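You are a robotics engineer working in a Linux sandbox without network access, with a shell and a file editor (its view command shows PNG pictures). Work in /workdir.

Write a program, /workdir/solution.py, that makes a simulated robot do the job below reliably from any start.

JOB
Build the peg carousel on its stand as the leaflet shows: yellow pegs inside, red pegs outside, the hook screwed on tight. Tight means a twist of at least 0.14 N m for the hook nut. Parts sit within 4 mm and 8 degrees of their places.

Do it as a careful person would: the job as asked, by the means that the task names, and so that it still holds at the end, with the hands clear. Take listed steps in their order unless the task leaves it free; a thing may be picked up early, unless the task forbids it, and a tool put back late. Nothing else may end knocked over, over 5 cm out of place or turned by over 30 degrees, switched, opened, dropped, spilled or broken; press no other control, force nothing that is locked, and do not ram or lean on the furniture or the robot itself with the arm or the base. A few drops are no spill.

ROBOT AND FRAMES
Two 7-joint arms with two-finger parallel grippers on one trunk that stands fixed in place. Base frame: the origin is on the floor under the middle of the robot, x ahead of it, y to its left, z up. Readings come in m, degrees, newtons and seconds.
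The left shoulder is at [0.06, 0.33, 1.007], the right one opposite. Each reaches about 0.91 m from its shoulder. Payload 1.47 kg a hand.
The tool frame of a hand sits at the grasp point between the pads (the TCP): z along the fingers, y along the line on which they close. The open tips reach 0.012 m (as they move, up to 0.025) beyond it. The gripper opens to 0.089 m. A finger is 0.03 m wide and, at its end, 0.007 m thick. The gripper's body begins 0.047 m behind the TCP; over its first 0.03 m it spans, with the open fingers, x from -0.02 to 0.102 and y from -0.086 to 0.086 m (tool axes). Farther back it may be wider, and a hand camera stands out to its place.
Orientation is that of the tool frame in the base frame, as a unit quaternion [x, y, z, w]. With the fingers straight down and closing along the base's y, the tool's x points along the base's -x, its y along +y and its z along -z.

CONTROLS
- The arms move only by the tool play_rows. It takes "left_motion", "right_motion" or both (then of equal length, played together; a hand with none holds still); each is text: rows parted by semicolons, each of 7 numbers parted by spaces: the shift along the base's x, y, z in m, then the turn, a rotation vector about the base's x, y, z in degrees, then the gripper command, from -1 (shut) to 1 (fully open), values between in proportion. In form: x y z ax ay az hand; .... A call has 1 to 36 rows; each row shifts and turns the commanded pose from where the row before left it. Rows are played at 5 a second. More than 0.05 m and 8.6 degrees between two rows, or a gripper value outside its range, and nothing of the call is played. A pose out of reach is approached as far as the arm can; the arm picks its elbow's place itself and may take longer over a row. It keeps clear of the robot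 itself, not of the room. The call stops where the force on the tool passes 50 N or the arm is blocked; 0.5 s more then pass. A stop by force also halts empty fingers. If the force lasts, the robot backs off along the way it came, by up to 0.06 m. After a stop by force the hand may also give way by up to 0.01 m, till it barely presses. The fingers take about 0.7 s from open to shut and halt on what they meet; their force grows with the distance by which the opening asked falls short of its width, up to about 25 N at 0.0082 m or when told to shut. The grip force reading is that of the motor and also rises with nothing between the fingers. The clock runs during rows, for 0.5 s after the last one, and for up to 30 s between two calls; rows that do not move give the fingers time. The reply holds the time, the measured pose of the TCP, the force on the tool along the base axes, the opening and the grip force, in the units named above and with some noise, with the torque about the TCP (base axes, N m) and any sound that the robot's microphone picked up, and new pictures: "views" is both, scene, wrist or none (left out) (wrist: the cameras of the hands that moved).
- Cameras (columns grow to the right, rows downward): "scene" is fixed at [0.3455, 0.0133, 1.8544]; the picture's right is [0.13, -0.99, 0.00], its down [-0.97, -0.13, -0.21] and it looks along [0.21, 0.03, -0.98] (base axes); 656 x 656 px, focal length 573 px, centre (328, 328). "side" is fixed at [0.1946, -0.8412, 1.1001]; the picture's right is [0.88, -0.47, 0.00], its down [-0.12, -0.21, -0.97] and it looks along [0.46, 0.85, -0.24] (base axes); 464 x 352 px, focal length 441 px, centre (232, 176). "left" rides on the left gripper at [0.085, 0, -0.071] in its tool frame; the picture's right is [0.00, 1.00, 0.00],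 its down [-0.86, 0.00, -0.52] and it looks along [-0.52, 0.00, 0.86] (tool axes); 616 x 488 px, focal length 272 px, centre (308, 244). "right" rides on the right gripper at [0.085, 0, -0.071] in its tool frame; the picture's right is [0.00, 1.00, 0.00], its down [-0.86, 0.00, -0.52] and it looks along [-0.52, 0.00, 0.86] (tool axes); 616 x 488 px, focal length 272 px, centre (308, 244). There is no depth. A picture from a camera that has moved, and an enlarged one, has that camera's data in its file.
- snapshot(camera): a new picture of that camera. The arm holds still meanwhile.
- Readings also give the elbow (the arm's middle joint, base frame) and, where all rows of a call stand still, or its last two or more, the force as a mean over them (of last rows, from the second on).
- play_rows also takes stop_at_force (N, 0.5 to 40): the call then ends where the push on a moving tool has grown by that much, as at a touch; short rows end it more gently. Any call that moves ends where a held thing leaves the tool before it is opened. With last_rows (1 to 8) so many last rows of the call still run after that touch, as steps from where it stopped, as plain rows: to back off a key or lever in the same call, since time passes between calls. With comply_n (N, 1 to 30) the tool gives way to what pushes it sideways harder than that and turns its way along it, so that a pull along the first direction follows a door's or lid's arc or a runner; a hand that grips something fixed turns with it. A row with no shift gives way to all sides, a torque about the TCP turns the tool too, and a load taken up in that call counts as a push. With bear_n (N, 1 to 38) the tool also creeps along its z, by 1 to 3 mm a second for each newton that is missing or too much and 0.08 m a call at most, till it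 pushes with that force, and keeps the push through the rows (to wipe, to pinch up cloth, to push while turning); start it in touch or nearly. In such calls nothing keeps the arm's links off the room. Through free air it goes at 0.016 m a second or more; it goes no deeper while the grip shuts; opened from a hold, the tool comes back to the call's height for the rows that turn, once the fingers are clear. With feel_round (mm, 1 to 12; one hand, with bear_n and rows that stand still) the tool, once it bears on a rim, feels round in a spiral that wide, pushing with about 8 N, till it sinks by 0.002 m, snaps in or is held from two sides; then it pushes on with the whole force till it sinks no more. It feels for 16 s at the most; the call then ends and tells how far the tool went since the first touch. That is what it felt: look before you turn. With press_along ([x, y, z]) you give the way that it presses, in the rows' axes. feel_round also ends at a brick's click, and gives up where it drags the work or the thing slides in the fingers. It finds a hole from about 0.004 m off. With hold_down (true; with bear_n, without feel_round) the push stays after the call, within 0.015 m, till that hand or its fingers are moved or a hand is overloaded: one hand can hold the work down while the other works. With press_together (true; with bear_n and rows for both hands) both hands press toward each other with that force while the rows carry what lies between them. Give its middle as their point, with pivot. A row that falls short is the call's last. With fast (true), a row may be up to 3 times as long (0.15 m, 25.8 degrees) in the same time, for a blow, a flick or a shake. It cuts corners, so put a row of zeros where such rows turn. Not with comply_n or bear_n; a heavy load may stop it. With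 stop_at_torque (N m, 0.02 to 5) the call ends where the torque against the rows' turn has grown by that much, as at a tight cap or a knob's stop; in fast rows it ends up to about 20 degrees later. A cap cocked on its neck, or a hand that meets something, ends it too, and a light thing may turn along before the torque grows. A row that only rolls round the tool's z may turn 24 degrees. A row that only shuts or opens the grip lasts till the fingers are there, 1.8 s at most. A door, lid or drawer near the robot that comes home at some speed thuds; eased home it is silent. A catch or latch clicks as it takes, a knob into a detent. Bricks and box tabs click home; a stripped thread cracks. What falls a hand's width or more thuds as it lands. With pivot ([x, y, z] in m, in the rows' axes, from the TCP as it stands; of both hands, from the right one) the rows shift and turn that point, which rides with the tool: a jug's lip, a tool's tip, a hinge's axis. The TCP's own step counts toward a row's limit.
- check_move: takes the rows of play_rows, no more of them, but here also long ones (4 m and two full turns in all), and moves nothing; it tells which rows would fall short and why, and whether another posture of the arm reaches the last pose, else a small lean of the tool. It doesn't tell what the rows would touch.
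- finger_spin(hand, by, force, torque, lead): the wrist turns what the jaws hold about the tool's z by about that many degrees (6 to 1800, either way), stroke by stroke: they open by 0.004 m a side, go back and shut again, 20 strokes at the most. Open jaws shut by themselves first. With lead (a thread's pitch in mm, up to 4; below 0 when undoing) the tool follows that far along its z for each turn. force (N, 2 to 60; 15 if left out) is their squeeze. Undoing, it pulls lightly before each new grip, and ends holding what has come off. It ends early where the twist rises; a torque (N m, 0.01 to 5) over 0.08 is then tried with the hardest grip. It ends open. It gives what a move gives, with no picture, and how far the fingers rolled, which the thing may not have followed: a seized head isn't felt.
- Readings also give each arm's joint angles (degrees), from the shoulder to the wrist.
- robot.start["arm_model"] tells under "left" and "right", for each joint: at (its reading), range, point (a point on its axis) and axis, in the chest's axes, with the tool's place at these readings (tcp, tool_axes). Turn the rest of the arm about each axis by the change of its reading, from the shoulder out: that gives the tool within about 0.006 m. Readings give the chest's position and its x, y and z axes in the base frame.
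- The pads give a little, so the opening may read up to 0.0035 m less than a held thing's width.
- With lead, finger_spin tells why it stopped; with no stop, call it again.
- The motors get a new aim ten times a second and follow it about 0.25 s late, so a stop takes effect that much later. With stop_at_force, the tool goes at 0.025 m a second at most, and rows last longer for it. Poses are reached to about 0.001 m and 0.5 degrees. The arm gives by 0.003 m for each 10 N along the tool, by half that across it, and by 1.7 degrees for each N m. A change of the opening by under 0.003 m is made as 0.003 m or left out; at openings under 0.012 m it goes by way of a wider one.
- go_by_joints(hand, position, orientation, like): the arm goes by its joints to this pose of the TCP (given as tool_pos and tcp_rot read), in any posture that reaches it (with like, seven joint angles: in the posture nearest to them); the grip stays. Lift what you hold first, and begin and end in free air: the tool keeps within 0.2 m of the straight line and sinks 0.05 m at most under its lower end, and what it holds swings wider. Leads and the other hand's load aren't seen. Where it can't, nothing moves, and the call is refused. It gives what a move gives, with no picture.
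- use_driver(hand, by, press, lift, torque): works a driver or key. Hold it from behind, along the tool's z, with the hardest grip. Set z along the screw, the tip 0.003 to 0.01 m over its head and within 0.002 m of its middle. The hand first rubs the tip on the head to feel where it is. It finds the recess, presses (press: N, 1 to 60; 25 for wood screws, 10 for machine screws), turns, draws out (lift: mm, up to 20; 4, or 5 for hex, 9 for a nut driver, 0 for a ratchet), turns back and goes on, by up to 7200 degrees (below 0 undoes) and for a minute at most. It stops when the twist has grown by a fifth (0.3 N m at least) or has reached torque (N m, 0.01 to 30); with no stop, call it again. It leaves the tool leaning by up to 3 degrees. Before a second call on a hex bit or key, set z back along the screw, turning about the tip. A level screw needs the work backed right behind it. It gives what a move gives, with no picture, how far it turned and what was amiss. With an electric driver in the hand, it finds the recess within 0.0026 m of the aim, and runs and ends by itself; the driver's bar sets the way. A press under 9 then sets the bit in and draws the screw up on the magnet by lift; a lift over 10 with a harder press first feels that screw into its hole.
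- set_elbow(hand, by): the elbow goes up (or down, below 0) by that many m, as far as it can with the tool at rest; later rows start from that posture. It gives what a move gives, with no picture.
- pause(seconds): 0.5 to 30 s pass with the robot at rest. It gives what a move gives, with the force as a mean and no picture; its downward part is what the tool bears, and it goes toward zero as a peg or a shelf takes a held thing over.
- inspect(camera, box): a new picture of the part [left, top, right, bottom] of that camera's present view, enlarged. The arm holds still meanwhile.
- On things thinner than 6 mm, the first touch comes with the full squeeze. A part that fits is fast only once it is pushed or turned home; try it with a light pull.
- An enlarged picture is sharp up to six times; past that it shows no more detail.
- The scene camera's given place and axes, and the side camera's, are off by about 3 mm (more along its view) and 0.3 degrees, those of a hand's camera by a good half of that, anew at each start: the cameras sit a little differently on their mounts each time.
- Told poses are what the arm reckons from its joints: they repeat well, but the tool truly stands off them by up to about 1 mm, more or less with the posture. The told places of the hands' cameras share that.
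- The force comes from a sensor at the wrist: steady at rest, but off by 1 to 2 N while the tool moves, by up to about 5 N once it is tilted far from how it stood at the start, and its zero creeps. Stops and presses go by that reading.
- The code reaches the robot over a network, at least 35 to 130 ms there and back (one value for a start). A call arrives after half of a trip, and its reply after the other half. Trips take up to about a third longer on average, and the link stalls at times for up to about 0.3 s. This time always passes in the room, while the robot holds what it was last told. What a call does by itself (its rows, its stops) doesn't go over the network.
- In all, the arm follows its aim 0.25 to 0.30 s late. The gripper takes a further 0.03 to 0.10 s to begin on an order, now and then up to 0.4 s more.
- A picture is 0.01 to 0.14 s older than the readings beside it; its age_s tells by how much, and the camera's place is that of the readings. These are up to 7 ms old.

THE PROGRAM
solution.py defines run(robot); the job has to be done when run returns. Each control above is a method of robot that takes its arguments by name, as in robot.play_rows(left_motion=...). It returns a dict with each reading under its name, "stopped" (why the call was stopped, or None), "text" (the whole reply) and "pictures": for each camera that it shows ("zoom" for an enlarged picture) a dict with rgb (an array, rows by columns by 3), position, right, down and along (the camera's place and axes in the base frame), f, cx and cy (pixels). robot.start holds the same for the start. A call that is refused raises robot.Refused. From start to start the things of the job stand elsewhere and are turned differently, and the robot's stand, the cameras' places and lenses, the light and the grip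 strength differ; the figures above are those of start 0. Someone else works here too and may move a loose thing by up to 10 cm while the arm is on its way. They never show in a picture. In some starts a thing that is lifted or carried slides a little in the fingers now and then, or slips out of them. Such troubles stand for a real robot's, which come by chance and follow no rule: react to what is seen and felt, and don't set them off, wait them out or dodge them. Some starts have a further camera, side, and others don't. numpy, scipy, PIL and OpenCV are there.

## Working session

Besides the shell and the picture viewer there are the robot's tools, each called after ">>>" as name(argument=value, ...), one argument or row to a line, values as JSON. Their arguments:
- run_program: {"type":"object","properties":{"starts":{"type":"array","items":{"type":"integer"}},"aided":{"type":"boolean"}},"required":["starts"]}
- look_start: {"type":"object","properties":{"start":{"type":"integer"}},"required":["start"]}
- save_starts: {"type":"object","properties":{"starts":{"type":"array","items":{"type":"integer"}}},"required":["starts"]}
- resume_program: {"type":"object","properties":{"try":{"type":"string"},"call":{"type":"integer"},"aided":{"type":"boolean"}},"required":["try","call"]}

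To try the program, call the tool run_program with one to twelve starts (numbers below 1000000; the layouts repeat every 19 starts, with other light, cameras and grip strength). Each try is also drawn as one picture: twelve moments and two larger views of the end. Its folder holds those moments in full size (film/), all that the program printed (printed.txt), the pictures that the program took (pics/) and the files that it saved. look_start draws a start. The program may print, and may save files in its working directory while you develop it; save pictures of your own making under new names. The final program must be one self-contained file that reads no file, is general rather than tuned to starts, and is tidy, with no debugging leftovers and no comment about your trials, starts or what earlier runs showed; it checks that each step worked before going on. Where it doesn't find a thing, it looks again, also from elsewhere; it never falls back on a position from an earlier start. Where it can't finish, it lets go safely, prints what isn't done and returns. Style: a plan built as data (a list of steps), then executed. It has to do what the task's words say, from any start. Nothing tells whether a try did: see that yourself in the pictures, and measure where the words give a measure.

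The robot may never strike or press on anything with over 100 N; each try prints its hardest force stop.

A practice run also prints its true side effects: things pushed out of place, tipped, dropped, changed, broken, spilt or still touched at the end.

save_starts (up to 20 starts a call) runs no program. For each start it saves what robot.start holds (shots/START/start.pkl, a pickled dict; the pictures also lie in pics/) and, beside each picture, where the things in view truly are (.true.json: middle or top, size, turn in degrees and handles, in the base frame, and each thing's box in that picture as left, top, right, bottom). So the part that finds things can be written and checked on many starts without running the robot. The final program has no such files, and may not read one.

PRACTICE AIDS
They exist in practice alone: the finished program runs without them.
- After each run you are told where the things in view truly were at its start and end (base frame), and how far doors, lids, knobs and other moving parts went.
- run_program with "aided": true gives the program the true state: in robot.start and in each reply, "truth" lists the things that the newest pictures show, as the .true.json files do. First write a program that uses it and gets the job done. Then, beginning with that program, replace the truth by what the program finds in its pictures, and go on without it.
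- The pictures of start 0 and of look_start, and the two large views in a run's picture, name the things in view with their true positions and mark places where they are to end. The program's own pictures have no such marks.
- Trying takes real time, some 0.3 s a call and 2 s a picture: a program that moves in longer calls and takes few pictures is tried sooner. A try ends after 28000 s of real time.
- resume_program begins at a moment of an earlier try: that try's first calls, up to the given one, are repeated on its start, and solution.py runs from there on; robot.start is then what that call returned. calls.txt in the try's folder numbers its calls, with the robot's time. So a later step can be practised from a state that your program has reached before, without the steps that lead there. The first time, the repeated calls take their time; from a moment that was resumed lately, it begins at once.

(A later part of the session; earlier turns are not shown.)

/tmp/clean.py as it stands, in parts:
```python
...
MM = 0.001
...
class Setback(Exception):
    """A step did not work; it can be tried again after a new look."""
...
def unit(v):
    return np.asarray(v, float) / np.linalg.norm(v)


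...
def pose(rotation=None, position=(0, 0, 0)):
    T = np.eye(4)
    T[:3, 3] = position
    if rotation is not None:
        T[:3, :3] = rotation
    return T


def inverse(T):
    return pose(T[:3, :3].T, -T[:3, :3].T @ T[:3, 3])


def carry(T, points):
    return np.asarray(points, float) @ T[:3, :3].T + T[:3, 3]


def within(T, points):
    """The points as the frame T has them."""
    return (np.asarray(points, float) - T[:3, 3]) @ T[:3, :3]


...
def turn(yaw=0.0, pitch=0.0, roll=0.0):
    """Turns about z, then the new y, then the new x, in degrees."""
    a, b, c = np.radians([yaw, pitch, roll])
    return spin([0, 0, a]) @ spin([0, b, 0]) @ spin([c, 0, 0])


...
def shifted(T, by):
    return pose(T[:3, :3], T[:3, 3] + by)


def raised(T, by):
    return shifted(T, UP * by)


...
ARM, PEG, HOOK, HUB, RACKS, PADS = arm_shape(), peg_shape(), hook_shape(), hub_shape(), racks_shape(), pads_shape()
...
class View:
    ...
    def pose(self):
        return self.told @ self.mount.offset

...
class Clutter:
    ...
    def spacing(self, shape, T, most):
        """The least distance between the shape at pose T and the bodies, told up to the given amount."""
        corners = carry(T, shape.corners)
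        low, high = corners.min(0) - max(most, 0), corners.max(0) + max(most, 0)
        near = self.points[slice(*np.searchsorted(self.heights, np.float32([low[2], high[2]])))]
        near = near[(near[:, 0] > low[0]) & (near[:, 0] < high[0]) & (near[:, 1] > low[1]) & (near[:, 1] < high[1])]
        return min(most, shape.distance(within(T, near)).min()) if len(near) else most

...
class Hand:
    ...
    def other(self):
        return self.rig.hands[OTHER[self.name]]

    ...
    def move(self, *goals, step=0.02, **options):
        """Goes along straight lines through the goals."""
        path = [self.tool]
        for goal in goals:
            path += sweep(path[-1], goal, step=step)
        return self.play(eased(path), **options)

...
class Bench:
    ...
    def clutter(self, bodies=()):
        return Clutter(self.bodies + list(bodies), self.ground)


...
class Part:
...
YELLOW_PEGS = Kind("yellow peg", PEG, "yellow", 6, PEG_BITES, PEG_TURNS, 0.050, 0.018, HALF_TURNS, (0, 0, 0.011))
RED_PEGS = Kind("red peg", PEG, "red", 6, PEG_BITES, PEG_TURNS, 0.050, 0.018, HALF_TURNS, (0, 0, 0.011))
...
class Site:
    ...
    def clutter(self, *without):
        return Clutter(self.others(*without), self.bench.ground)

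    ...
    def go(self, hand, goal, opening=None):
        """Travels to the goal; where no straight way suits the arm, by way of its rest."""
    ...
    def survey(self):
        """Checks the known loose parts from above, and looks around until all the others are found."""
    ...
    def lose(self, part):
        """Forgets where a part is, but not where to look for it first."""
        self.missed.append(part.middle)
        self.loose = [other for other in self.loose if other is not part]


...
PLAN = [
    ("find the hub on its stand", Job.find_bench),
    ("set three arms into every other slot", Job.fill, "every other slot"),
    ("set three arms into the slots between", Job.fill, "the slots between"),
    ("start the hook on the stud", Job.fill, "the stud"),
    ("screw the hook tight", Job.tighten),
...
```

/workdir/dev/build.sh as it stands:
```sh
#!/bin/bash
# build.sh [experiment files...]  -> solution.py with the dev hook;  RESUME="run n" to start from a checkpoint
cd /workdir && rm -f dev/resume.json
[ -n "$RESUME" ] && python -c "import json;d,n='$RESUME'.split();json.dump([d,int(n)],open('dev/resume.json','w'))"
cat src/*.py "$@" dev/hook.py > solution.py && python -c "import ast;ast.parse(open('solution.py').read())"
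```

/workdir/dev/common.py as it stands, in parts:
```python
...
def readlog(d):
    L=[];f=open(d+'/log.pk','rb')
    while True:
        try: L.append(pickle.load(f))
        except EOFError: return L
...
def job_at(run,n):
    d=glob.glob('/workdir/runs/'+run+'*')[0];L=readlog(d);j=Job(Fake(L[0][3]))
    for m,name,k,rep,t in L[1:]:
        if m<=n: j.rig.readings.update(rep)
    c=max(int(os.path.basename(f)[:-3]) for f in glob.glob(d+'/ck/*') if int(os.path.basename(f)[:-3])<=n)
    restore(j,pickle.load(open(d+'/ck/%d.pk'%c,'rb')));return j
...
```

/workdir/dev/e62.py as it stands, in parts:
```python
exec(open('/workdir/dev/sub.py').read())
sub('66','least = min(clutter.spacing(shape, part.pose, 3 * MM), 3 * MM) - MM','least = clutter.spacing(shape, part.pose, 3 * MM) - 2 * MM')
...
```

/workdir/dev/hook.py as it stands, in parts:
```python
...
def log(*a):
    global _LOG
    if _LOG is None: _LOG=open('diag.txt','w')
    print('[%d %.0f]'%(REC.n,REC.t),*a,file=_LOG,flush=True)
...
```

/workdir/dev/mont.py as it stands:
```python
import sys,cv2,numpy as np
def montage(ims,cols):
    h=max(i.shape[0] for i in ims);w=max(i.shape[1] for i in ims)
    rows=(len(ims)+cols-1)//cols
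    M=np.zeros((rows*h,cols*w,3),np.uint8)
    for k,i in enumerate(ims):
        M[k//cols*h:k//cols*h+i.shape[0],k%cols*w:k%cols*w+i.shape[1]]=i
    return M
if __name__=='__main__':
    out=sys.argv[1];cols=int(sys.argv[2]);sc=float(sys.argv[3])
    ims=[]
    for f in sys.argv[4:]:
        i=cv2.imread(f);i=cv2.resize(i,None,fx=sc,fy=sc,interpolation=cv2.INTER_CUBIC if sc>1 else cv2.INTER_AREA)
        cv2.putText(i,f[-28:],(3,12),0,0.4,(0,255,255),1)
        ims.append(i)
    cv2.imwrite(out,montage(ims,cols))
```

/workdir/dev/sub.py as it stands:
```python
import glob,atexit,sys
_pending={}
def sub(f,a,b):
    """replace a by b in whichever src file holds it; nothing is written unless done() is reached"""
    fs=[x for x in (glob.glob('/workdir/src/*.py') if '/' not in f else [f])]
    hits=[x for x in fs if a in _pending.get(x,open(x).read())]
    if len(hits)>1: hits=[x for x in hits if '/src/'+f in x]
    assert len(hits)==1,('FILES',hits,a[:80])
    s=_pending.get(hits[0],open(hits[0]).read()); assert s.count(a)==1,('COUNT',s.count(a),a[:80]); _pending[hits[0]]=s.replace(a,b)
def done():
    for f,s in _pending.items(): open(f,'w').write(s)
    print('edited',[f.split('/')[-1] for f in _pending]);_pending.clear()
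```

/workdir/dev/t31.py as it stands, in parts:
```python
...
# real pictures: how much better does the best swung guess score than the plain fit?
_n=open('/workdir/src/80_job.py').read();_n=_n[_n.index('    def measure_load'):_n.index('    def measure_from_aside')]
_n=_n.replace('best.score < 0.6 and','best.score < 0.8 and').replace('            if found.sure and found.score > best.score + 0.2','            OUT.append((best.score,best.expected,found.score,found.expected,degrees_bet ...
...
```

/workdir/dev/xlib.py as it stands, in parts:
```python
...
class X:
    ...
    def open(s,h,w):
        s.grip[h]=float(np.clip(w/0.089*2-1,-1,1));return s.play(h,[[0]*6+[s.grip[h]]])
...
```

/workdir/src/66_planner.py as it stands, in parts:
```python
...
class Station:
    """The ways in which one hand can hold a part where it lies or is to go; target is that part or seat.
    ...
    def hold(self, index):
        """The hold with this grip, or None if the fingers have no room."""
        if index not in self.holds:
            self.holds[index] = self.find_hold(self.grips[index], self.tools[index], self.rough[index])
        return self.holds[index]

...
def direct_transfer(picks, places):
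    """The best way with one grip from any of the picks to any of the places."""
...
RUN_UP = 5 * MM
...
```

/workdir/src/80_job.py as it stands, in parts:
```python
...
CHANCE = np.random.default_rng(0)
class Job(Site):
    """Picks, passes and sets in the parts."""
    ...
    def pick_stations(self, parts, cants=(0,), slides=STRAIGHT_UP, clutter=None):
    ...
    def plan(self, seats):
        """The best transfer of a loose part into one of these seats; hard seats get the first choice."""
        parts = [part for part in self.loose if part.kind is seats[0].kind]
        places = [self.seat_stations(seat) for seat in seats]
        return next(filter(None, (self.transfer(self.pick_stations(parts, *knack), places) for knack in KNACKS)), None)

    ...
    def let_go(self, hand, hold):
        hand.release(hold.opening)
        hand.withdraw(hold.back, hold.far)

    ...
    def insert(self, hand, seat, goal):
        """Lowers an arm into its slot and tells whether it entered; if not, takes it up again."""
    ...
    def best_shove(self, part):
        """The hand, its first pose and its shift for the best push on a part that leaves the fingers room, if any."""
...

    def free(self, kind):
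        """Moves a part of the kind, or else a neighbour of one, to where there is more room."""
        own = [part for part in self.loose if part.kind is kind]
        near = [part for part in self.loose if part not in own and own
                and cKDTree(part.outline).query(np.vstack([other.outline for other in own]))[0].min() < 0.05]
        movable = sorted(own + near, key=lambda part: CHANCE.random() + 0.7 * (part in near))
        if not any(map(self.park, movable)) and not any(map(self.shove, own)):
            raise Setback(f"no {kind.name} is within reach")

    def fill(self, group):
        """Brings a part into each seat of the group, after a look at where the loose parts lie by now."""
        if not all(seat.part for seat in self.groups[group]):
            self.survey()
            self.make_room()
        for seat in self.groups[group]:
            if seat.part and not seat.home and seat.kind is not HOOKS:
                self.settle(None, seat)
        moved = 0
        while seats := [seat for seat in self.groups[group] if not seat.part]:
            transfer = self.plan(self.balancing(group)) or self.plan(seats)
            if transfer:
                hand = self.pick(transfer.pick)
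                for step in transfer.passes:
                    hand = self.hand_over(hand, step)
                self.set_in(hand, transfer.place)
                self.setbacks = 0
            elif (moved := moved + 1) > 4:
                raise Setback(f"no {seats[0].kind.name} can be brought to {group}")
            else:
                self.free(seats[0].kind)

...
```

```bash
cd /workdir && for s in 13 4; do echo "#### $s"; grep -E "===|shove|SETBACK|stop:|plan|seized" runs/052_start$s/diag.txt | cut -c1-200; done
```

```text
#### 13
[59 77] === TEST 1 [ 0.6056 -0.352   0.756 ] 90 0
[64 116]    seized 15.9 [0.1 0.4 0.4] 28.0
[221 330] === stray at [ -53.6 -257.7    7.8] dir 90 xz 0.99
[221 330] shove red peg [ 0.6065 -0.3171  0.7568] [-83.2 -84.2  -6.6] right [ 89.9   0.  180. ] [0.0001 0.095  0.    ]
[225 364]    shoved [-0.2 -0.3  0.2 -0.  -0.2  0.1] [ 0.4 -0.4  0.3]
[266 409] === stray at [ -52.3 -168.3    9.1] dir 89 xz 0.99
[268 437] SETBACK in pick : the fingers have no room at the red peg
[306 477] === TEST 2 [ 0.6079 -0.3441  0.756 ] -90 0
[311 498]    seized 15.9 [0.2 0.6 0. ] 27.6
[468 714] === stray at [ -52.1 -319.2    8.2] dir -90 xz -0.99
[468 714] shove red peg [ 0.608  -0.3786  0.7573] [-121.6   83.9  -31.6] right [ -90.1    0.  -180. ] [-0.0001 -0.05    0.    ]
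[472 746]    shoved [-0.7 -0.6  0.2  0.   0.  -0.1] [0.5 0.2 0.1]
[513 791] === stray at [ -51.1 -362.7    8.8] dir -90 xz 0.99
[518 817]    seized 15.9 [ 0.3 -0.3  0. ] 27.9
[526 832] === parked
[526 832] === TEST 3 [ 0.6019 -0.2947  0.756 ] -90 0
[531 842]    seized 15.9 [ 0.7 -0.1  0.5] 27.5
[573 890] === stray at [ -57.1 -268.6    8.8] dir -90 xz -0.99
[575 913] SETBACK in pick : the fingers have no room at the yellow peg
[612 947] === TEST 4 [ 0.6652 -0.2945  0.756 ] -90 90
[617 969]    seized 20.0 [1.2 0.4 0.3] 27.6
[661 1023] === stray at [   5.5 -270.     8.2] dir -90 xz 0.01
[661 1023] shove yellow peg [ 0.6656 -0.3295  0.7572] [-0.5 -0.6 86.1] right [ -90.1    0.  -180. ] [0.0002 0.155  0.    ]
[665 1066]    shoved [-0.7 -0.1 -0.5 -0.1 -0.2  0.1] [0.5 0.  0.4]
[705 1108] === stray at [ -57.1 -268.4    8.5] dir -90 xz 0.99
[705 1108] === NO SHOVE
[705 1108] === TEST 5 [ 0.6652 -0.3098  0.756 ] -90 90
[710 1138]    seized 20.0 [ 0.6 -0.1  0.1] 28.4
[834 1312] === stray at [   6.4 -284.5    7.1] dir -91 xz 0.01
[834 1312] === NO SHOVE
#### 4
[75 120] === TEST 1 [ 0.5963 -0.2851  0.7554] 90 90
[82 140]    seized 19.5 [-0.1 -0.1  0.4] 27.6
[159 236] === stray at [ -55.5 -288.7   10.4] dir 80 xz -0.99
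[159 236] === NO SHOVE
[159 236] === TEST 2 [ 0.6587 -0.2331  0.7554] -90 90
[164 261]    seized 16.0 [0.3 0.  0.9] 28.0
[207 311] === stray at [   1.8 -309.5   10. ] dir -89 xz 0.01
[207 311] shove yellow peg [ 0.6613 -0.27    0.7584] [ 1.1 -0.3 86. ] right [ 90.   0. 180.] [0.0001 0.155  0.    ]
[211 348]    shoved [-0.8 -0.5 -1.1  0.3  0.3 -0. ] [-0.1  0.   0.5]
[365 526] === stray at [ -55.7 -288.5   10. ] dir 80 xz 0.99
[365 526] === NO SHOVE
[365 526] === TEST 3 [ 0.6601 -0.1815  0.7554] -90 90
[370 553]    seized 19.9 [0.2 0.5 0.6] 27.5
[515 758] === stray at [   1.6 -254.     8.8] dir -90 xz -0.00
[515 758] === NO SHOVE
[515 758] === TEST 4 [ 0.6633 -0.2618  0.7554] 90 90
[520 784]    seized 16.0 [0.  0.4 0.4] 28.0
[562 833] === stray at [   6.3 -297.8   18.6] dir 90 xz -0.01
[568 863]    seized 19.9 [-0.3  0.3  0.4] 27.8
[573 874]    stop: stopped in row 15 (right hand): the force on the tool changed by as much as was asked; the commanded pose now lies on the row's line, as far along as 
[574 876]    stop: stopped in row 2 (right hand): the force on the tool changed by as much as was asked; the commanded pose now lies on the row's line, as far along as t
[575 877]    stop: stopped in row 2 (right hand): the force on the tool changed by as much as was asked; the commanded pose now lies on the row's line, as far along as t
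[578 880] === parked
[578 880] === TEST 5 [ 0.6539 -0.1663  0.7554] -90 90
[583 892]    seized 16.0 [-0.2  0.2  0.4] 27.8
[658 995] === stray at [  10.7 -225.5   15.4] dir -93 xz -0.91
[664 1016]    seized 17.6 [-2.3  0.   3.6] 28.1
[669 1027]    stop: stopped in row 14 (right hand): the force on the tool changed by as much as was asked; the commanded pose now lies on the row's line, as far along as 
[670 1028]    stop: stopped in row 2 (right hand): the force on the tool changed by as much as was asked; the commanded pose now lies on the row's line, as far along as t
[671 1030]    stop: stopped in row 2 (right hand): the force on the tool changed by as much as was asked; the commanded pose now lies on the row's line, as far along as t
[674 1032] === parked
```

```bash
cd /workdir && awk -F'[][ ]' '$2>=221 && $2<=310' runs/052_start13/diag.txt | cut -c1-200 | head -40; awk -F'[][ ]' '$2>=60 && $2<=221' runs/052_start13/diag.txt | cut -c1-200 | head -40
```

```text
[221 330] survey arm[77, 85, 86, 87, 94, 96] yellow peg[78, 81, 83, 84, 85, 88] red peg[62, 80, 83, 84, 86, 95] hook[77]
[221 330] CK 220 survey
[221 330] === stray at [ -53.6 -257.7    7.8] dir 90 xz 0.99
[221 330] park red peg [ 0.606 -0.298  0.759]
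[221 330] CK 220 parked False
[221 330] shove red peg [ 0.6065 -0.3171  0.7568] [-83.2 -84.2  -6.6] right [ 89.9   0.  180. ] [0.0001 0.095  0.    ]
[223 356]    refit red peg 0.96 108 [ 0.4  1.  -0.7  0.5  0.6 -0.8]
[225 364]    shoved [-0.2 -0.3  0.2 -0.  -0.2  0.1] [ 0.4 -0.4  0.3]
[235 373]    look around [ 0.608 -0.223  0.749]
[250 389]    look around [ 0.667 -0.432  0.749]
[266 409] survey arm[77, 85, 86, 87, 94, 96] yellow peg[78, 81, 83, 85, 87, 88] red peg[78, 80, 83, 86, 88, 95] hook[79]
[266 409] CK 265 survey
[266 409] === stray at [ -52.3 -168.3    9.1] dir 89 xz 0.99
[266 409] park red peg [ 0.608 -0.208  0.76 ]
[268 437]    refit red peg 0.96 122 [-0.7 -0.1 -0.  -0.2  0.2  0.4]
[268 437] SETBACK in pick : the fingers have no room at the red peg
[270 442] level
[270 442] CK 269 level
[270 442] bench [ 0.6801 -0.0593  0.818 ] [29.9  0.   0. ] [-0.0196 -0.0001 -0.069 ]
[270 442] CK 269 bench
[276 442]    look around [ 0.61  -0.459  0.749]
[291 458]    look around [ 0.53  -0.448  0.749]
[306 477] survey arm[77, 85, 86, 87, 94, 96] yellow peg[78, 81, 81, 85, 87, 88] red peg[80, 80, 83, 86, 89, 95] hook[67]
[306 477] CK 305 survey
[306 477] === TEST 2 [ 0.6079 -0.3441  0.756 ] -90 0
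[308 493]    refit red peg 0.93 128 [ 0.4 -0.1  0.1  0.3 -0.1  0.2]
[61 111]    refit red peg 0.96 118 [ 0.2  1.2  0.2 -0.3  0.1  0.1]
[64 116]    seized 15.9 [0.1 0.4 0.4] 28.0
[76 131]    look around [ 0.605 -0.333  0.749]
[91 146]    look around [ 0.53  -0.448  0.749]
[106 162]    look around [0.661 0.211 0.749]
[122 194]    look around [ 0.66  -0.329  0.749]
[139 214]    look around [ 0.608 -0.317  0.758]
[154 235]    look around [0.571 0.041 0.749]
[171 264]    look around [ 0.57  -0.159  0.749]
[188 286]    look around [0.751 0.04  0.749]
[205 314]    look around [ 0.75  -0.16   0.749]
[221 330] survey arm[77, 85, 86, 87, 94, 96] yellow peg[78, 81, 83, 84, 85, 88] red peg[62, 80, 83, 84, 86, 95] hook[77]
[221 330] CK 220 survey
[221 330] === stray at [ -53.6 -257.7    7.8] dir 90 xz 0.99
[221 330] park red peg [ 0.606 -0.298  0.759]
[221 330] CK 220 parked False
[221 330] shove red peg [ 0.6065 -0.3171  0.7568] [-83.2 -84.2  -6.6] right [ 89.9   0.  180. ] [0.0001 0.095  0.    ]
```

```bash
cd /workdir && cat > dev/e63.py <<'E'
exec(open('/workdir/dev/sub.py').read())
s=open('/workdir/src/80_job.py').read()
a=s.index('    def free(self, kind)');b=s.index('    def fill(')
sub('80',s[a:b],'''    def free(self, kind):
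        """Carries or else pushes a part of the kind to where there is more room, or carries a neighbour of one away."""
        own = [part for part in self.loose if part.kind is kind]
        moves = [(0, self.park, part) for part in own] + [(1, self.shove, part) for part in own]
        for part in self.loose if own else ():
            gap = cKDTree(part.outline).query(np.vstack([other.outline for other in own]))[0].min()
            if part not in own and gap < 0.2:
                moves.append((0.6 + 10 * gap, self.park, part))
        if not any(move(part) for _, move, part in sorted(moves, key=lambda option: option[0] + CHANCE.random())):
            raise Setback(f"no {kind.name} is within reach")

''')
done()
E
python dev/e63.py; cat > dev/t43.py <<'E'
exec(open('/workdir/dev/common.py').read())
# last peg of its kind in a gap, the other colour standing about: simulate free() with ideal moves
for run,n in (('052_start4',159),('052_start4',515),('052_start13',834),('052_start13',705)):
  for seed in range(2):
    j=job_at(run,n);j.setbacks=0;CHANCE=np.random.default_rng(seed)
    order=j.arm_seats+j.groups['the stud']+j.groups['the inner holes'][:5]
    for s in order: s.part=Part(s.kind,s.pose);s.home=True
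    gap=[p for p in j.loose if p.kind.shape is PEG and p.pose[2,2]<.9 and -370<within(j.bench.mat,p.middle)[1]*1e3<-200 and abs(within(j.bench.mat,p.middle)[0]+.028)<.05]
    st=gap[seed%len(gap)];st.kind=YELLOW_PEGS
    others=[p for p in j.loose if p.kind.shape is PEG and p is not st and np.linalg.norm(p.middle-j.bench.hub[:3,3])>.17]
    others=sorted(others,key=lambda p:np.linalg.norm(p.middle-st.middle))[:6]
    for p in others: p.kind=RED_PEGS
    j.loose=[st]+others;out=[]
    class H: pass
    def pick(hold): h=H();h.part=hold.station.target;return h
    def set_down(h,hold): out.append('park%s%d'%(h.part.kind.name[0],1e3*np.linalg.norm(h.part.middle-st.middle)));h.part.pose=hold.station.pose
    def shove(p):
        b=j.best_shove(p)
        if b: p.pose=shifted(p.pose,b[2]-unit(b[2])*RUN_UP)
        out.append('shove%d'%(np.linalg.norm(b[2])*1e3) if b else 'x');return bool(b)
    j.pick,j.set_down,j.shove=pick,set_down,shove;t=time.time()
    for k in range(10):
        if j.plan([s for s in j.groups['the inner holes'] if not s.part]): out.append('PLAN');break
        try: j.free(YELLOW_PEGS)
        except Setback: out.append('setback');j.setbacks+=1
    print(run,n,(within(j.bench.mat,st.middle)*1e3).round(),out,'%.0fs'%(time.time()-t),flush=True)
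E
timeout 570 python dev/t43.py
```

```text
edited ['80_job.py']
052_start4 159 [ -56. -379.   10.] ['parkr45', 'shove95', 'PLAN'] 29s
052_start4 159 [ -56. -394.   10.] ['parkr45', 'parkr138', 'shove110', 'PLAN'] 40s
052_start4 515 [   2. -359.    9.] ['parkr78', 'parkr93', 'shove110', 'PLAN'] 38s
052_start4 515 [ -56. -378.   10.] ['parkr44', 'shove95', 'PLAN'] 32s
052_start13 834 [ -57. -374.    8.] ['parkr101', 'parkr100', 'shove110', 'PLAN'] 39s
052_start13 834 [   6. -389.    7.] ['parkr96', 'parkr130', 'x', 'parkr123', 'x', 'parkr91', 'parkr134', 'shove110', 'PLAN'] 83s
052_start13 705 [ -57. -148.    8.] ['parkr124', 'parkr100', 'shove125', 'PLAN'] 43s
052_start13 705 [ -57. -148.    8.] ['parkr100', 'parkr154', 'shove125', 'PLAN'] 43s
```

```bash
cd /workdir && cat > dev/x17.py <<'E'


def drop_in_gap(self,kind):
    if getattr(self,'did_'+kind.colour,0): return
    rng=np.random.default_rng(int(self.bench.hub[0,3]*1e6)+self.surveys)
    self.survey()
    pegs=[p for p in self.loose if p.kind is kind and p.pose[2,2]>.9];tr=None
    for _ in range(60):
        part=pegs[rng.integers(len(pegs))];sign=rng.choice([90,-90]);roll=rng.choice([0,90])
        R=self.bench.mat[:3,:3]@turn(sign,40)@turn(roll)
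        tip=carry(self.bench.mat,np.array([-28+rng.choice([-29.1,29.1])+rng.choice([-1,1])*rng.uniform(3,8),rng.uniform(-300,-235)-np.sign(sign)*30,7])*MM)
        at=pose(R,tip+R[:,2]*.05)
        if self.clutter(part).spacing(PEG,at,3*MM)<1.0*MM: continue
        tr=direct_transfer(self.pick_stations([part]),[Station(h,part,at,self.clutter(part)) for h in self.hands])
        if tr: break
    setattr(self,'did_'+kind.colour,1)
    if not tr: return log('=== no transfer')
    log('=== DROP',kind.name,tip,sign,roll)
    hand=self.pick(tr.pick);self.go(hand,raised(at,.04)@inverse(hand.grip));hand.move(at@inverse(hand.grip),step=.008)
    self.let_go(hand,tr.place);self.lose(part)
Job.drop_in_gap=drop_in_gap
PLAN.insert(7,('drop',Job.drop_in_gap,RED_PEGS));PLAN.insert(6,('drop',Job.drop_in_gap,YELLOW_PEGS))
E
dev/build.sh dev/x17.py && echo ok
```

```text
ok
```

>>> run_program(
  starts=[13,4,7,16],
  aided=true,
)

```text
start 13: the program ran to its end; ended at 4630 s after 2827 calls; force stops 0; side effects: none; picture: runs/053_start13/film.png
truly, at the start (base frame, m): carousel arm middle [0.722, 0.384, 0.752], turned 31.0 degrees; hanging peg middle [0.507, -0.449, 0.779], turned 58.0 degrees; hanging peg middle [0.547, -0.441, 0.779], turned -164.0 degrees; carousel arm middle [0.675, 0.296, 0.768], turned 0.0 degrees; hanging peg middle [0.755, -0.066, 0.779], turned -84.0 degrees; hanging peg middle [0.762, -0.415, 0.779], turned 93.0 degrees; carousel arm middle [0.675, 0.252, 0.768], turned 0.0 degrees; hanging peg middle [0.741, -0.352, 0.779], turned -157.0 degrees; hanging peg middle [0.544, -0.029, 0.779], turned -38.0 degrees; carousel arm middle [0.79, 0.219, 0.756], turned 76.0 degrees; hanging peg middle [0.608, -0.495, 0.779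], turned -139.0 degrees; hanging peg middle [0.52, -0.28, 0.779], turned -53.0 degrees; carousel arm middle [0.639, 0.152, 0.771], turned -140.0 degrees; hanging peg middle [0.714, -0.265, 0.779], turned -59.0 degrees; hanging peg middle [0.665, -0.433, 0.779], turned -119.0 degrees; carousel arm middle [0.618, 0.067, 0.756], turned 152.0 degrees
truly, at the end (base frame, m): carousel arm middle [0.742, -0.102, 0.815], turned -35.0 degrees; hanging peg middle [0.617, -0.018, 0.811], turned 147.0 degrees; hanging peg middle [0.673, -0.182, 0.811], turned -97.0 degrees; carousel arm middle [0.686, 0.014, 0.815], turned 86.0 degrees; hanging peg middle [0.612, -0.094, 0.811], turned -152.0 degrees; hanging peg middle [0.571, -0.115, 0.811], turned -155.0 degrees; carousel arm middle [0.618, -0.019, 0.815], turned 147.0 degrees; hanging peg middle [0.675, -0.136, 0.811], turned 89.0 degrees; hanging peg middle [0.791, -0.007, 0.811], turned 28.0 degrees; carousel arm middle [0.614, -0.094, 0.815], turned -153.0 degrees; hanging peg middle [0.743, -0.103, 0.811], turned -35.0 degrees; hanging peg middle [0.578, 0.007, 0.811], turned 144.0 degrees; carousel arm middle [0.676, -0.134, 0.815], turned -94.0 degrees; hanging peg middle [0.749, -0.027, 0.811], turned 30.0 degrees; hanging peg middle [0.689, 0.062, 0.811], turned -96.0 degrees; carousel arm middle [0.747, -0.028, 0.815], turned 26.0 degrees
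Setback: the red peg slipped out of the fingers.
Setback: the red peg slipped out of the fingers.
Setback: the fingers have no room at the red peg.
Setback: no red peg can be brought to the outer holes.
Setback: no red peg can be brought to the outer holes.
The carousel is built.
real 5916 s, cpu 963 s, calls 2828

start 4: the program ran to its end; ended at 3206 s after 1412 calls; force stops 0; side effects: none; picture: runs/053_start4/film.png
truly, at the start (base frame, m): carousel arm middle [0.547, 0.35, 0.756], turned -85.0 degrees; hanging peg middle [0.742, -0.281, 0.779], turned -111.0 degrees; hanging peg middle [0.606, -0.211, 0.779], turned -74.0 degrees; carousel arm middle [0.718, 0.463, 0.752], turned 87.0 degrees; hanging peg middle [0.51, 0.091, 0.779], turned 146.0 degrees; hanging peg middle [0.52, -0.342, 0.779], turned 170.0 degrees; carousel arm middle [0.777, 0.293, 0.756], turned 95.0 degrees; hanging peg middle [0.592, -0.386, 0.779], turned 179.0 degrees; hanging peg middle [0.782, -0.059, 0.779], turned 3.0 degrees; carousel arm middle [0.675, 0.308, 0.768], turned 0.0 degrees; hanging peg middle [0.594, -0.332, 0.779], turned -170.0 degrees; hanging peg middle [0.505, -0.194, 0.779], turned -105.0 degrees; carousel arm middle [0.675, 0.264, 0.768], turned 0.0 degrees; hanging peg middle [0.712, 0.112, 0.779], turned 169.0 degrees; hanging peg middle [0.736, -0.218, 0.779], turned -106.0 degrees; carousel arm middle [0.619, 0.164, 0.756], turned -7.0 degrees
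truly, at the end (base frame, m): carousel arm middle [0.747, 0.072, 0.815], turned 26.0 degrees; hanging peg middle [0.687, 0.115, 0.811], turned -91.0 degrees; hanging peg middle [0.607, -0.172, 0.757], turned -90.0 degrees; carousel arm middle [0.743, 0.001, 0.815], turned -31.0 degrees; hanging peg middle [0.604, -0.256, 0.756], turned -180.0 degrees; hanging peg middle [0.539, -0.36, 0.78], turned -102.0 degrees; carousel arm middle [0.618, 0.08, 0.815], turned 147.0 degrees; hanging peg middle [0.748, 0.073, 0.811], turned -153.0 degrees; hanging peg middle [0.56, 0.321, 0.779], turned -89.0 degrees; carousel arm middle [0.614, 0.006, 0.815], turned -153.0 degrees; hanging peg middle [0.617, 0.081, 0.811], turned -34.0 degrees; hanging peg middle [0.56, 0.26, 0.779], turned 74.0 degrees; carousel arm middle [0.686, 0.114, 0.815], turned 84.0 degrees; hanging peg middle [0.745, 0.0, 0.811], turned -32.0 degrees; hanging peg middle [0.56, 0.198, 0.779], turned -151.0 degrees; carousel arm middle [0.676, -0.035, 0.815], turned -93.0 degrees
Setback: no yellow peg can be brought to the inner holes.
Setback: no yellow peg can be brought to the inner holes.
Setback: no yellow peg can be brought to the inner holes.
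Setback: no yellow peg can be brought to the inner holes.
Setback: no yellow peg can be brought to the inner holes.
Setback: no yellow peg can be brought to the inner holes.
Setback: no yellow peg can be brought to the inner holes.
Setback: no yellow peg can be brought to the inner holes.
Not done: press the yellow pegs into the inner holes; drop; press the red pegs into the outer holes; look the carousel over and straighten its arms.
real 4663 s, cpu 1120 s, calls 1413

start 7: the program ran to its end; ended at 2094 s after 1070 calls; force stops 0; side effects: none; picture: runs/053_start7/film.png
truly, at the start (base frame, m): carousel arm middle [0.625, 0.49, 0.768], turned 0.0 degrees; hanging peg middle [0.653, -0.311, 0.779], turned -26.0 degrees; hanging peg middle [0.451, -0.284, 0.779], turned 139.0 degrees; carousel arm middle [0.5, 0.455, 0.756], turned -95.0 degrees; hanging peg middle [0.654, -0.05, 0.779], turned 14.0 degrees; hanging peg middle [0.674, -0.188, 0.756], turned 4.0 degrees; carousel arm middle [0.741, 0.334, 0.756], turned -65.0 degrees; hanging peg middle [0.747, -0.23, 0.756], turned -81.0 degrees; hanging peg middle [0.674, 0.008, 0.779], turned -9.0 degrees; carousel arm middle [0.62, 0.411, 0.758], turned 91.0 degrees; hanging peg middle [0.728, -0.167, 0.779], turned -157.0 degrees; hanging peg middle [0.546, -0.167, 0.769], turned 119.0 degrees; carousel arm middle [0.625, 0.314, 0.768], turned 0.0 degrees; hanging peg middle [0.713, 0.066, 0.779], turned 104.0 degrees; hanging peg middle [0.68, -0.231, 0.757], turned -132.0 degrees; carousel arm middle [0.537, 0.206, 0.756], turned 109.0 degrees
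truly, at the end (base frame, m): carousel arm middle [0.633, 0.164, 0.815], turned 87.0 degrees; hanging peg middle [0.693, 0.048, 0.811], turned -34.0 degrees; hanging peg middle [0.732, 0.023, 0.811], turned -34.0 degrees; carousel arm middle [0.567, 0.13, 0.815], turned 147.0 degrees; hanging peg middle [0.698, 0.123, 0.811], turned 28.0 degrees; hanging peg middle [0.622, -0.033, 0.811], turned 86.0 degrees; carousel arm middle [0.697, 0.122, 0.815], turned 26.0 degrees; hanging peg middle [0.634, 0.166, 0.811], turned -92.0 degrees; hanging peg middle [0.74, 0.143, 0.811], turned -152.0 degrees; carousel arm middle [0.692, 0.049, 0.815], turned -33.0 degrees; hanging peg middle [0.625, 0.013, 0.811], turned -93.0 degrees; hanging peg middle [0.527, 0.156, 0.811], turned -33.0 degrees; carousel arm middle [0.563, 0.057, 0.815], turned -154.0 degrees; hanging peg middle [0.561, 0.056, 0.811], turned -151.0 degrees; hanging peg middle [0.52, 0.036, 0.811], turned -149.0 degrees; carousel arm middle [0.625, 0.015, 0.815], turned -94.0 degrees
Setback: the yellow peg slipped out of the fingers.
The carousel is built.
real 3217 s, cpu 349 s, calls 1071

start 16: the program ran to its end; ended at 2570 s after 1054 calls; force stops 0; side effects: none; picture: runs/053_start16/film.png
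truly, at the start (base frame, m): carousel arm middle [0.637, 0.365, 0.769], turned 155.0 degrees; hanging peg middle [0.659, -0.379, 0.779], turned 106.0 degrees; hanging peg middle [0.654, -0.433, 0.779], turned -105.0 degrees; carousel arm middle [0.468, 0.199, 0.756], turned 77.0 degrees; hanging peg middle [0.595, -0.156, 0.779], turned -3.0 degrees; hanging peg middle [0.387, -0.353, 0.77], turned -19.0 degrees; carousel arm middle [0.507, 0.35, 0.769], turned 34.0 degrees; hanging peg middle [0.44, -0.324, 0.779], turned -75.0 degrees; hanging peg middle [0.51, -0.106, 0.779], turned -174.0 degrees; carousel arm middle [0.745, 0.254, 0.754], turned 130.0 degrees; hanging peg middle [0.679, -0.23, 0.779], turned -148.0 degrees; hanging peg middle [0.602, -0.448, 0.779], turned 157.0 degrees; carousel arm middle [0.575, 0.214, 0.768], turned 0.0 degrees; hanging peg middle [0.674, -0.152, 0.779], turned 68.0 degrees; hanging peg middle [0.605, -0.415, 0.779], turned -173.0 degrees; carousel arm middle [0.542, 0.076, 0.756], turned -22.0 degrees
truly, at the end (base frame, m): carousel arm middle [0.646, 0.024, 0.815], turned 27.0 degrees; hanging peg middle [0.584, 0.066, 0.811], turned -94.0 degrees; hanging peg middle [0.658, -0.31, 0.779], turned 77.0 degrees; carousel arm middle [0.518, 0.031, 0.815], turned 147.0 degrees; hanging peg middle [0.575, -0.086, 0.811], turned -91.0 degrees; hanging peg middle [0.387, -0.353, 0.77], turned -19.0 degrees; carousel arm middle [0.575, -0.084, 0.815], turned -94.0 degrees; hanging peg middle [0.648, 0.025, 0.811], turned 24.0 degrees; hanging peg middle [0.51, -0.106, 0.779], turned -174.0 degrees; carousel arm middle [0.513, -0.043, 0.815], turned -154.0 degrees; hanging peg middle [0.512, -0.044, 0.811], turned -155.0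 degrees; hanging peg middle [0.658, -0.37, 0.779], turned -111.0 degrees; carousel arm middle [0.584, 0.064, 0.815], turned 87.0 degrees; hanging peg middle [0.516, 0.032, 0.811], turned -36.0 degrees; hanging peg middle [0.659, -0.191, 0.779], turned 96.0 degrees; carousel arm middle [0.643, -0.05, 0.815], turned -32.0 degrees
Setback: no yellow peg can be brought to the inner holes.
Setback: no yellow peg can be brought to the inner holes.
Setback: no yellow peg can be brought to the inner holes.
Setback: no yellow peg can be brought to the inner holes.
Setback: no yellow peg can be brought to the inner holes.
Setback: no yellow peg can be brought to the inner holes.
Setback: no yellow peg can be brought to the inner holes.
Setback: no yellow peg can be brought to the inner holes.
Not done: press the yellow pegs into the inner holes; drop; press the red pegs into the outer holes; look the carousel over and straighten its arms.
real 3687 s, cpu 793 s, calls 1055
```

```bash
cd /workdir; for s in 4 16; do echo "#### $s"; sed -n '/=== DROP/,$p' runs/053_start$s/diag.txt | grep -E "===|shove|SETBACK|plan|park |free|survey [a]" | grep -v CK | sed 's/array//g; s/  */ /g' | cut -c1-170 | sed -n '1,4p;12,48p'; done
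```

```text
#### 4
[439 802] === DROP yellow peg [ 0.6085 -0.2807 0.7554] 90 90
[486 860] survey arm[] yellow peg[69, 75, 86, 94, 95, 96] red peg[77, 91, 93, 94, 95, 98] hook[]
[486 860] plan ('yellow peg', ([0.58 , 0.24 , 0.799]), ([125., 0., -0.]), 'l [0, 0, 6] ax1 f-1 p15 op14 lean15 c0.7', '->', -34, 'l [0, 0, 6] ax1 f-1 p15 op14 lean15 c0.5
[519 953] plan ('yellow peg', ([ 0.743, -0.281, 0.802]), ([-112., -0., 0.]), 'r [0, 0, 6] ax1 f1 p30 op14 lean30 c0.6', '->', 86, 'r [0, 0, 6] ax1 f1 p30 op13 lean30 c1.3
[631 1158] park red peg [ 0.607 -0.151 0.761]
[631 1158] park red peg [ 0.521 -0.342 0.8 ]
[647 1208] plan None 2.6s
[647 1208] plan None 2.5s
[647 1208] free
[647 1208] park yellow peg [ 0.604 -0.231 0.759]
[647 1208] park red peg [ 0.607 -0.151 0.761]
[647 1208] park red peg [ 0.599 -0.36 0.8 ]
[662 1254] plan None 2.2s
[662 1254] plan None 2.2s
[662 1254] free
[662 1254] park yellow peg [ 0.604 -0.231 0.759]
[662 1254] park red peg [ 0.607 -0.151 0.761]
[662 1254] park red peg [ 0.736 -0.218 0.801]
[676 1304] plan None 2.1s
[676 1304] plan None 2.0s
[676 1304] free
[676 1304] park yellow peg [ 0.604 -0.231 0.759]
[676 1304] park red peg [ 0.607 -0.151 0.761]
[676 1304] park red peg [ 0.506 -0.194 0.8 ]
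[691 1359] plan None 2.1s
[691 1359] plan None 2.1s
[766 1457] survey arm[] yellow peg[70] red peg[68, 93, 94, 95, 96, 96] hook[]
[766 1457] plan None 2.4s
[766 1457] plan None 2.5s
[766 1457] free
[766 1457] park yellow peg [ 0.604 -0.233 0.759]
[766 1457] park red peg [ 0.607 -0.152 0.76 ]
[766 1457] park red peg [ 0.54 -0.361 0.8 ]
[781 1512] plan None 2.5s
[781 1512] plan None 2.4s
[781 1512] free
[781 1512] park yellow peg [ 0.604 -0.233 0.759]
[781 1512] park red peg [ 0.607 -0.152 0.76 ]
[781 1512] park red peg [ 0.599 -0.361 0.8 ]
[795 1559] plan None 2.0s
[795 1559] plan None 2.1s
#### 16
[360 709] === DROP yellow peg [ 0.556 -0.3309 0.7558] 90 90
[392 750] survey arm[] yellow peg[79, 88, 89, 92, 94, 97] red peg[67, 91, 92, 96, 97, 98] hook[]
[392 750] plan ('yellow peg', ([ 0.674, -0.152, 0.8 ]), ([-113., -0., -0.]), 'r [0, 0, 6] ax1 f1 p15 op14 lean15 c0.3', '->', 146, 'r [0, 0, 6] ax1 f1 p15 op14 lean15 c0.
[419 802] plan ('yellow peg', ([ 0.659, -0.29 , 0.799]), ([131., -0., -0.]), 'r [0, 0, 6] ax1 f1 p15 op14 lean15 c0.3', '->', -93, 'r [0, 0, 6] ax1 f1 p15 op14 lean15 c0.
[533 1024] park red peg [ 0.606 -0.414 0.799]
[547 1068] plan None 2.6s
[547 1068] plan None 2.6s
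[547 1068] free
[547 1068] park yellow peg [ 0.56 -0.275 0.757]
[547 1068] park red peg [ 0.659 -0.37 0.798]
[561 1111] plan None 2.7s
[561 1111] plan None 2.5s
[561 1111] free
[561 1111] park yellow peg [ 0.56 -0.275 0.757]
[561 1111] park red peg [ 0.503 -0.383 0.799]
[574 1156] plan None 2.6s
[574 1156] plan None 2.6s
[574 1156] free
[574 1156] park yellow peg [ 0.56 -0.275 0.757]
[574 1156] park red peg [ 0.66 -0.31 0.798]
[587 1196] plan None 2.6s
[587 1196] plan None 2.6s
[599 1224] survey arm[] yellow peg[79] red peg[67, 92, 94, 96, 97, 98] hook[]
[599 1224] plan None 2.4s
[599 1224] plan None 2.4s
[599 1224] free
[599 1224] park yellow peg [ 0.56 -0.275 0.757]
[599 1224] park red peg [ 0.439 -0.409 0.798]
[612 1263] plan None 2.5s
[612 1263] plan None 2.5s
[612 1263] free
[612 1263] park yellow peg [ 0.56 -0.275 0.757]
[612 1263] park red peg [ 0.603 -0.447 0.799]
[625 1304] plan None 2.2s
[625 1304] plan None 2.2s
[625 1304] free
[625 1304] park yellow peg [ 0.56 -0.275 0.757]
[625 1304] park red peg [ 0.5 -0.409 0.799]
[638 1339] plan None 2.5s
[638 1339] plan None 2.6s
[638 1339] free
```

```bash
cd /workdir && for s in 13 7; do echo "#### $s"; sed -n '/=== DROP/,$p' runs/053_start$s/diag.txt | grep -E "===|shove|SETBACK|park |free|plan None" | grep -v CK | sed 's/array//g; s/  */ /g' | cut -c1-150 | head -75; done
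```

```text
#### 13
[387 700] === DROP yellow peg [ 0.6663 -0.3831 0.7562] 90 0
[699 1225] plan None 2.3s
[699 1225] plan None 2.5s
[699 1225] free
[699 1225] park yellow peg [ 0.668 -0.329 0.759]
[699 1225] park red peg [ 0.667 -0.432 0.799]
[713 1274] plan None 2.4s
[713 1274] plan None 2.4s
[713 1274] free
[713 1274] park yellow peg [ 0.668 -0.329 0.759]
[713 1274] shove yellow peg [ 0.6678 -0.3487 0.7573] [97.1 83.5 7.5] right [ -90.1 0. -180. ] [-0.0002 -0.125 0. ]
[717 1303] shoved [-0.6 -0.6 0.3 0.2 -0.5 0.1] [ 0.7 0.5 -0.3]
[778 1387] === DROP red peg [ 0.5993 -0.3581 0.7562] 90 0
[1469 2485] plan None 3.1s
[1469 2485] plan None 3.3s
[1469 2485] free
[1469 2485] park red peg [ 0.6 -0.304 0.76 ]
[1469 2485] shove red peg [ 0.6 -0.3231 0.7574] [95.9 83.7 6.6] right [ -90.1 0. -180. ] [-0.0002 -0.125 0. ]
[1545 2604] plan None 2.0s
[1545 2604] plan None 2.0s
[1545 2604] free
[1545 2604] park red peg [ 0.6 -0.304 0.76 ]
[1545 2604] shove red peg [ 0.6003 -0.3232 0.7581] [-75.4 -83.6 -15.1] right [ -90.1 0. -180. ] [-0.0002 -0.125 0. ]
[1688 2828] plan None 2.3s
[1688 2828] plan None 2.3s
[1688 2828] free
[1688 2828] park red peg [ 0.6 -0.303 0.76 ]
[1688 2828] shove red peg [ 0.5998 -0.3226 0.7576] [104.3 83.6 14.9] right [ -90.1 0. -180. ] [-0.0002 -0.125 0. ]
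[1692 2863] shoved [-122.1 -0.7 -3. -0.4 0.2 0.3] [-1.2 -3.4 5.5]
[1831 3045] plan None 2.2s
[1831 3045] plan None 2.2s
[1831 3045] free
[1831 3045] park red peg [ 0.6 -0.304 0.759]
[1831 3045] shove red peg [ 0.6001 -0.3232 0.7572] [95.2 83.5 5.9] right [ -90.1 0. -180. ] [-0.0002 -0.125 0. ]
[1835 3083] shoved [-123.7 -1. -2.9 -0.2 0. 0.3] [-0.7 -1.8 5.9]
[1972 3272] plan None 2.2s
[1972 3272] plan None 2.1s
[2115 3496] plan None 2.2s
[2115 3496] plan None 2.2s
[2115 3496] free
[2115 3496] park red peg [ 0.6 -0.303 0.76 ]
[2115 3496] shove red peg [ 0.5999 -0.3227 0.7577] [103.8 83.6 14.3] right [ 89.9 0. 180. ] [-0.0002 -0.14 0. ]
[2119 3534] shoved [140.7 0.6 -3. -0. -0.3 0.1] [ 0. -0.1 4. ]
[2259 3715] plan None 2.3s
[2259 3715] plan None 2.2s
[2259 3715] free
[2259 3715] park red peg [ 0.6 -0.305 0.759]
[2259 3715] shove red peg [ 0.6002 -0.324 0.7573] [81.6 83.6 -7.5] right [ -90.1 0. -180. ] [-0.0002 -0.125 0. ]
[2285 3769] plan None 2.2s
[2285 3769] plan None 2.2s
[2285 3769] free
[2285 3769] park red peg [ 0.6 -0.304 0.76 ]
[2285 3769] shove red peg [ 0.6003 -0.3239 0.7583] [-82.4 -84.3 -8. ] right [ 89.9 0. 180. ] [-0.0002 -0.125 0. ]
[2426 3978] plan None 1.9s
[2426 3978] plan None 1.9s
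[2426 3978] free
[2426 3978] park red peg [ 0.6 -0.304 0.76 ]
[2426 3978] shove red peg [ 0.6 -0.3234 0.7576] [107.7 83.5 18.2] right [ -90.1 0. -180. ] [-0.0002 -0.125 0. ]
[2430 4012] shoved [-124.6 -0.4 -3.2 -0.1 -0.2 -0.1] [-2. -1.1 10.4]
[2569 4191] plan None 1.9s
[2569 4191] plan None 1.9s
[2629 4290] plan None 2.3s
[2629 4290] plan None 2.2s
[2629 4290] free
[2629 4290] park red peg [ 0.6 -0.305 0.76 ]
[2629 4290] shove red peg [ 0.6003 -0.3241 0.7581] [-78.8 -83.4 -11.5] right [ -90.1 0. -180. ] [-0.0002 -0.125 0. ]
[2633 4326] shoved [-40.4 -0. 0.2 -0.2 0. 0.3] [ 0.8 -0.5 0.3]
#### 7
[448 865] === DROP yellow peg [ 0.6159 -0.1912 0.7559] 90 0
[642 1219] plan None 2.7s
[642 1219] plan None 2.4s
[642 1219] free
[642 1219] park yellow peg [ 0.616 -0.136 0.758]
[642 1219] park red peg [ 0.673 -0.169 0.756]
[642 1219] park red peg [ 0.589 -0.239 0.778]
[656 1273] plan None 2.6s
[656 1273] plan None 2.5s
[656 1273] free
[656 1273] park yellow peg [ 0.616 -0.136 0.758]
[656 1273] park red peg [ 0.692 -0.216 0.758]
[671 1323] plan None 2.6s
[671 1323] plan None 2.5s
[671 1323] free
[671 1323] park yellow peg [ 0.616 -0.136 0.758]
[671 1323] park red peg [ 0.673 -0.169 0.756]
[685 1368] plan None 2.0s
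[685 1368] plan None 2.0s
[685 1368] free
[685 1368] park yellow peg [ 0.616 -0.136 0.758]
[685 1368] shove yellow peg [ 0.6157 -0.1558 0.7563] [110.7 83.4 20.4] right [-90. 0. 180.] [ 0.0001 -0.155 0. ]
[689 1394] shoved [-0.1 0.5 0. 0.1 0.2 0.2] [ 0.5 0. -0.4]
[779 1525] === DROP red peg [ 0.6189 -0.1567 0.7559] -90 0
[972 1888] plan None 2.7s
[972 1888] plan None 3.3s
[972 1888] free
[972 1888] park red peg [ 0.619 -0.209 0.758]
[972 1888] shove red peg [ 0.6192 -0.1897 0.7559] [ 70.7 -83.3 19.4] right [-90. 0. 180.] [ 0.0001 -0.095 0. ]
[977 1921] shoved [ 0.9 0.3 0. -0.3 -0.3 -0.1] [ 0.2 0.7 -0.8]
```

```bash
cd /workdir && awk -F'[][ ]' '($2>=1469 && $2<=1480)||($2>=1545 && $2<=1556)||($2>=1688 && $2<=1696)||($2>=2115 && $2<=2122)||($2>=2426 && $2<=2432)||($2>=2629 && $2<=2640)' runs/053_start13/diag.txt | grep -v -E "CK|plan|free|park" | sed 's/  */ /g' | cut -c1-130; python - <<'E'
exec(open('/workdir/dev/common.py').read())
L=readlog('/workdir/runs/053_start13')
for n,name,k,rep,t in L:
    if n in (1470,1471,1472,1473,1547,1548,1689,1690,1691,1692,2117,2118,2428,2429,2631,2632,2633) and name=='play_rows':
        print(n,np.round(rep['right_tool_pos'],4),rep['right_contact_force'],rep['right_torque'],rep['right_opening'],bool(rep['stopped']))
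j=job_at('053_start13',1469);print(j.bench.mat[:3,3])
E
ls runs/053_start13/fits | awk -F_ '$1>=1469' | head -8
```

```text
[1469 2485] TRUE ('tilt 0.0 z -0.0 n6', 'gap', [-0.5, -0.5, -0.5, -0.5, -0.5, -0.5, -0.5, -0.5, -0.5])
[1469 2485] shove red peg [ 0.6 -0.3231 0.7574] [95.9 83.7 6.6] right [ -90.1 0. -180. ] [-0.0002 -0.125 0. ]
[1472 2506] refit red peg 0.95 100 [ 0.3 -0. -0.3 -0.1 -0.1 -0.2]
[1473 2510] stop: stopped in row 12 (right hand): the force on the tool changed by as much as was asked; the commanded pose now li
[1545 2604] survey arm[] yellow peg[] red peg[63] hook[]
[1545 2604] shove red peg [ 0.6003 -0.3232 0.7581] [-75.4 -83.6 -15.1] right [ -90.1 0. -180. ] [-0.0002 -0.125 0. ]
[1547 2635] refit red peg 0.94 100 [-0.4 -0.5 -0.4 0.1 0.2 -0.2]
[1548 2640] stop: stopped in row 12 (right hand): the force on the tool changed by as much as was asked; the commanded pose now li
[1688 2828] survey arm[] yellow peg[] red peg[60] hook[]
[1688 2828] shove red peg [ 0.5998 -0.3226 0.7576] [104.3 83.6 14.9] right [ -90.1 0. -180. ] [-0.0002 -0.125 0. ]
[1690 2858] refit red peg 0.94 100 [ 0.3 0.2 -0.6 -0.3 -0.2 -0.1]
[1692 2863] stop: stopped in row 3 (right hand): the force on the tool changed by as much as was asked; the commanded pose now lie
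[1692 2863] shoved [-122.1 -0.7 -3. -0.4 0.2 0.3] [-1.2 -3.4 5.5]
[2115 3496] survey arm[] yellow peg[] red peg[60] hook[]
[2115 3496] shove red peg [ 0.5999 -0.3227 0.7577] [103.8 83.6 14.3] right [ 89.9 0. 180. ] [-0.0002 -0.14 0. ]
[2117 3529] refit red peg 0.88 47 [-0.2 -1.3 -0.8 0.9 -0. -1.1]
[2119 3534] stop: stopped in row 1 (right hand): the force on the tool changed by as much as was asked; the commanded pose now lie
[2119 3534] shoved [140.7 0.6 -3. -0. -0.3 0.1] [ 0. -0.1 4. ]
[2426 3978] survey arm[] yellow peg[] red peg[59] hook[]
[2426 3978] shove red peg [ 0.6 -0.3234 0.7576] [107.7 83.5 18.2] right [ -90.1 0. -180. ] [-0.0002 -0.125 0. ]
[2428 4007] refit red peg 0.94 99 [ 0.2 0.2 -1.1 -0.3 -0.2 -0.1]
[2430 4012] stop: stopped in row 2 (right hand): the force on the tool changed by as much as was asked; the commanded pose now lie
[2430 4012] shoved [-124.6 -0.4 -3.2 -0.1 -0.2 -0.1] [-2. -1.1 10.4]
[2629 4290] survey arm[] yellow peg[] red peg[64] hook[]
[2629 4290] shove red peg [ 0.6003 -0.3241 0.7581] [-78.8 -83.4 -11.5] right [ -90.1 0. -180. ] [-0.0002 -0.125 0. ]
[2631 4317] refit red peg 0.94 102 [-0.5 -0.5 -0.5 -0. 0.3 -0.3]
[2633 4326] stop: stopped in row 13 (right hand): the force on the tool changed by as much as was asked; the commanded pose now li
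[2633 4326] shoved [-40.4 -0. 0.2 -0.2 0. 0.3] [ 0.8 -0.5 0.3]
1470 [ 0.6002 -0.2717  0.8576] [1.0, 0.0, 0.0] [-0.01, 0.17, -0.02] 0.0 False
1472 [ 0.6012 -0.2716  0.7849] [0.0, -0.4, 2.9] [-0.01, 0.19, -0.02] 0.0 True
1473 [ 0.6002 -0.272   0.8598] [0.7, -0.1, 0.1] [0.0, 0.12, -0.02] 0.0 False
1547 [ 0.6004 -0.2712  0.7852] [0.1, 0.1, 3.3] [-0.06, 0.19, -0.01] 0.0 True
1548 [ 0.5996 -0.2709  0.86  ] [0.7, 0.2, -0.1] [-0.04, 0.14, -0.03] 0.0 False
1690 [ 0.601  -0.2704  0.7847] [-1.7, 0.4, 8.2] [-0.06, 0.28, -0.03] 0.0 False
1691 [ 0.6006 -0.2738  0.7846] [-1.2, -3.4, 5.5] [-0.07, 0.22, -0.01] 0.0 True
1692 [ 0.6011 -0.2723  0.7845] [-1.0, -5.5, 7.6] [-0.13, 0.28, 0.04] 0.0 False
2117 [ 0.6009 -0.2703  0.7846] [-2.1, -0.5, 8.5] [0.0, 0.33, 0.01] 0.0 False
2118 [ 0.6006 -0.2703  0.7846] [0.0, -0.1, 4.0] [-0.07, 0.22, -0.02] 0.0 True
2428 [ 0.6008 -0.2717  0.7848] [-1.5, -0.7, 7.9] [0.03, 0.22, 0.0] 0.0 False
2429 [ 0.6004 -0.2721  0.7848] [-2.0, -1.1, 10.4] [0.01, 0.29, -0.07] 0.0 True
2631 [ 0.6032 -0.2715  0.7813] [0.9, -0.5, 0.5] [0.0, 0.18, -0.01] 0.0 False
2632 [ 0.6023 -0.357   0.7814] [0.8, -0.5, 0.3] [0.02, 0.15, 0.0] 0.0 True
2633 [ 0.6019 -0.3531  0.7812] [1.8, -0.4, 0.2] [0.05, 0.13, -0.02] 0.0 False
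[ 0.6604 -0.0595  0.7492]
1471_refit_123.jpg
1546_refit_124.jpg
1689_refit_125.jpg
1832_refit_126.jpg
1975_star_127.jpg
1977_star_128.jpg
2116_refit_129.jpg
2260_refit_130.jpg
```

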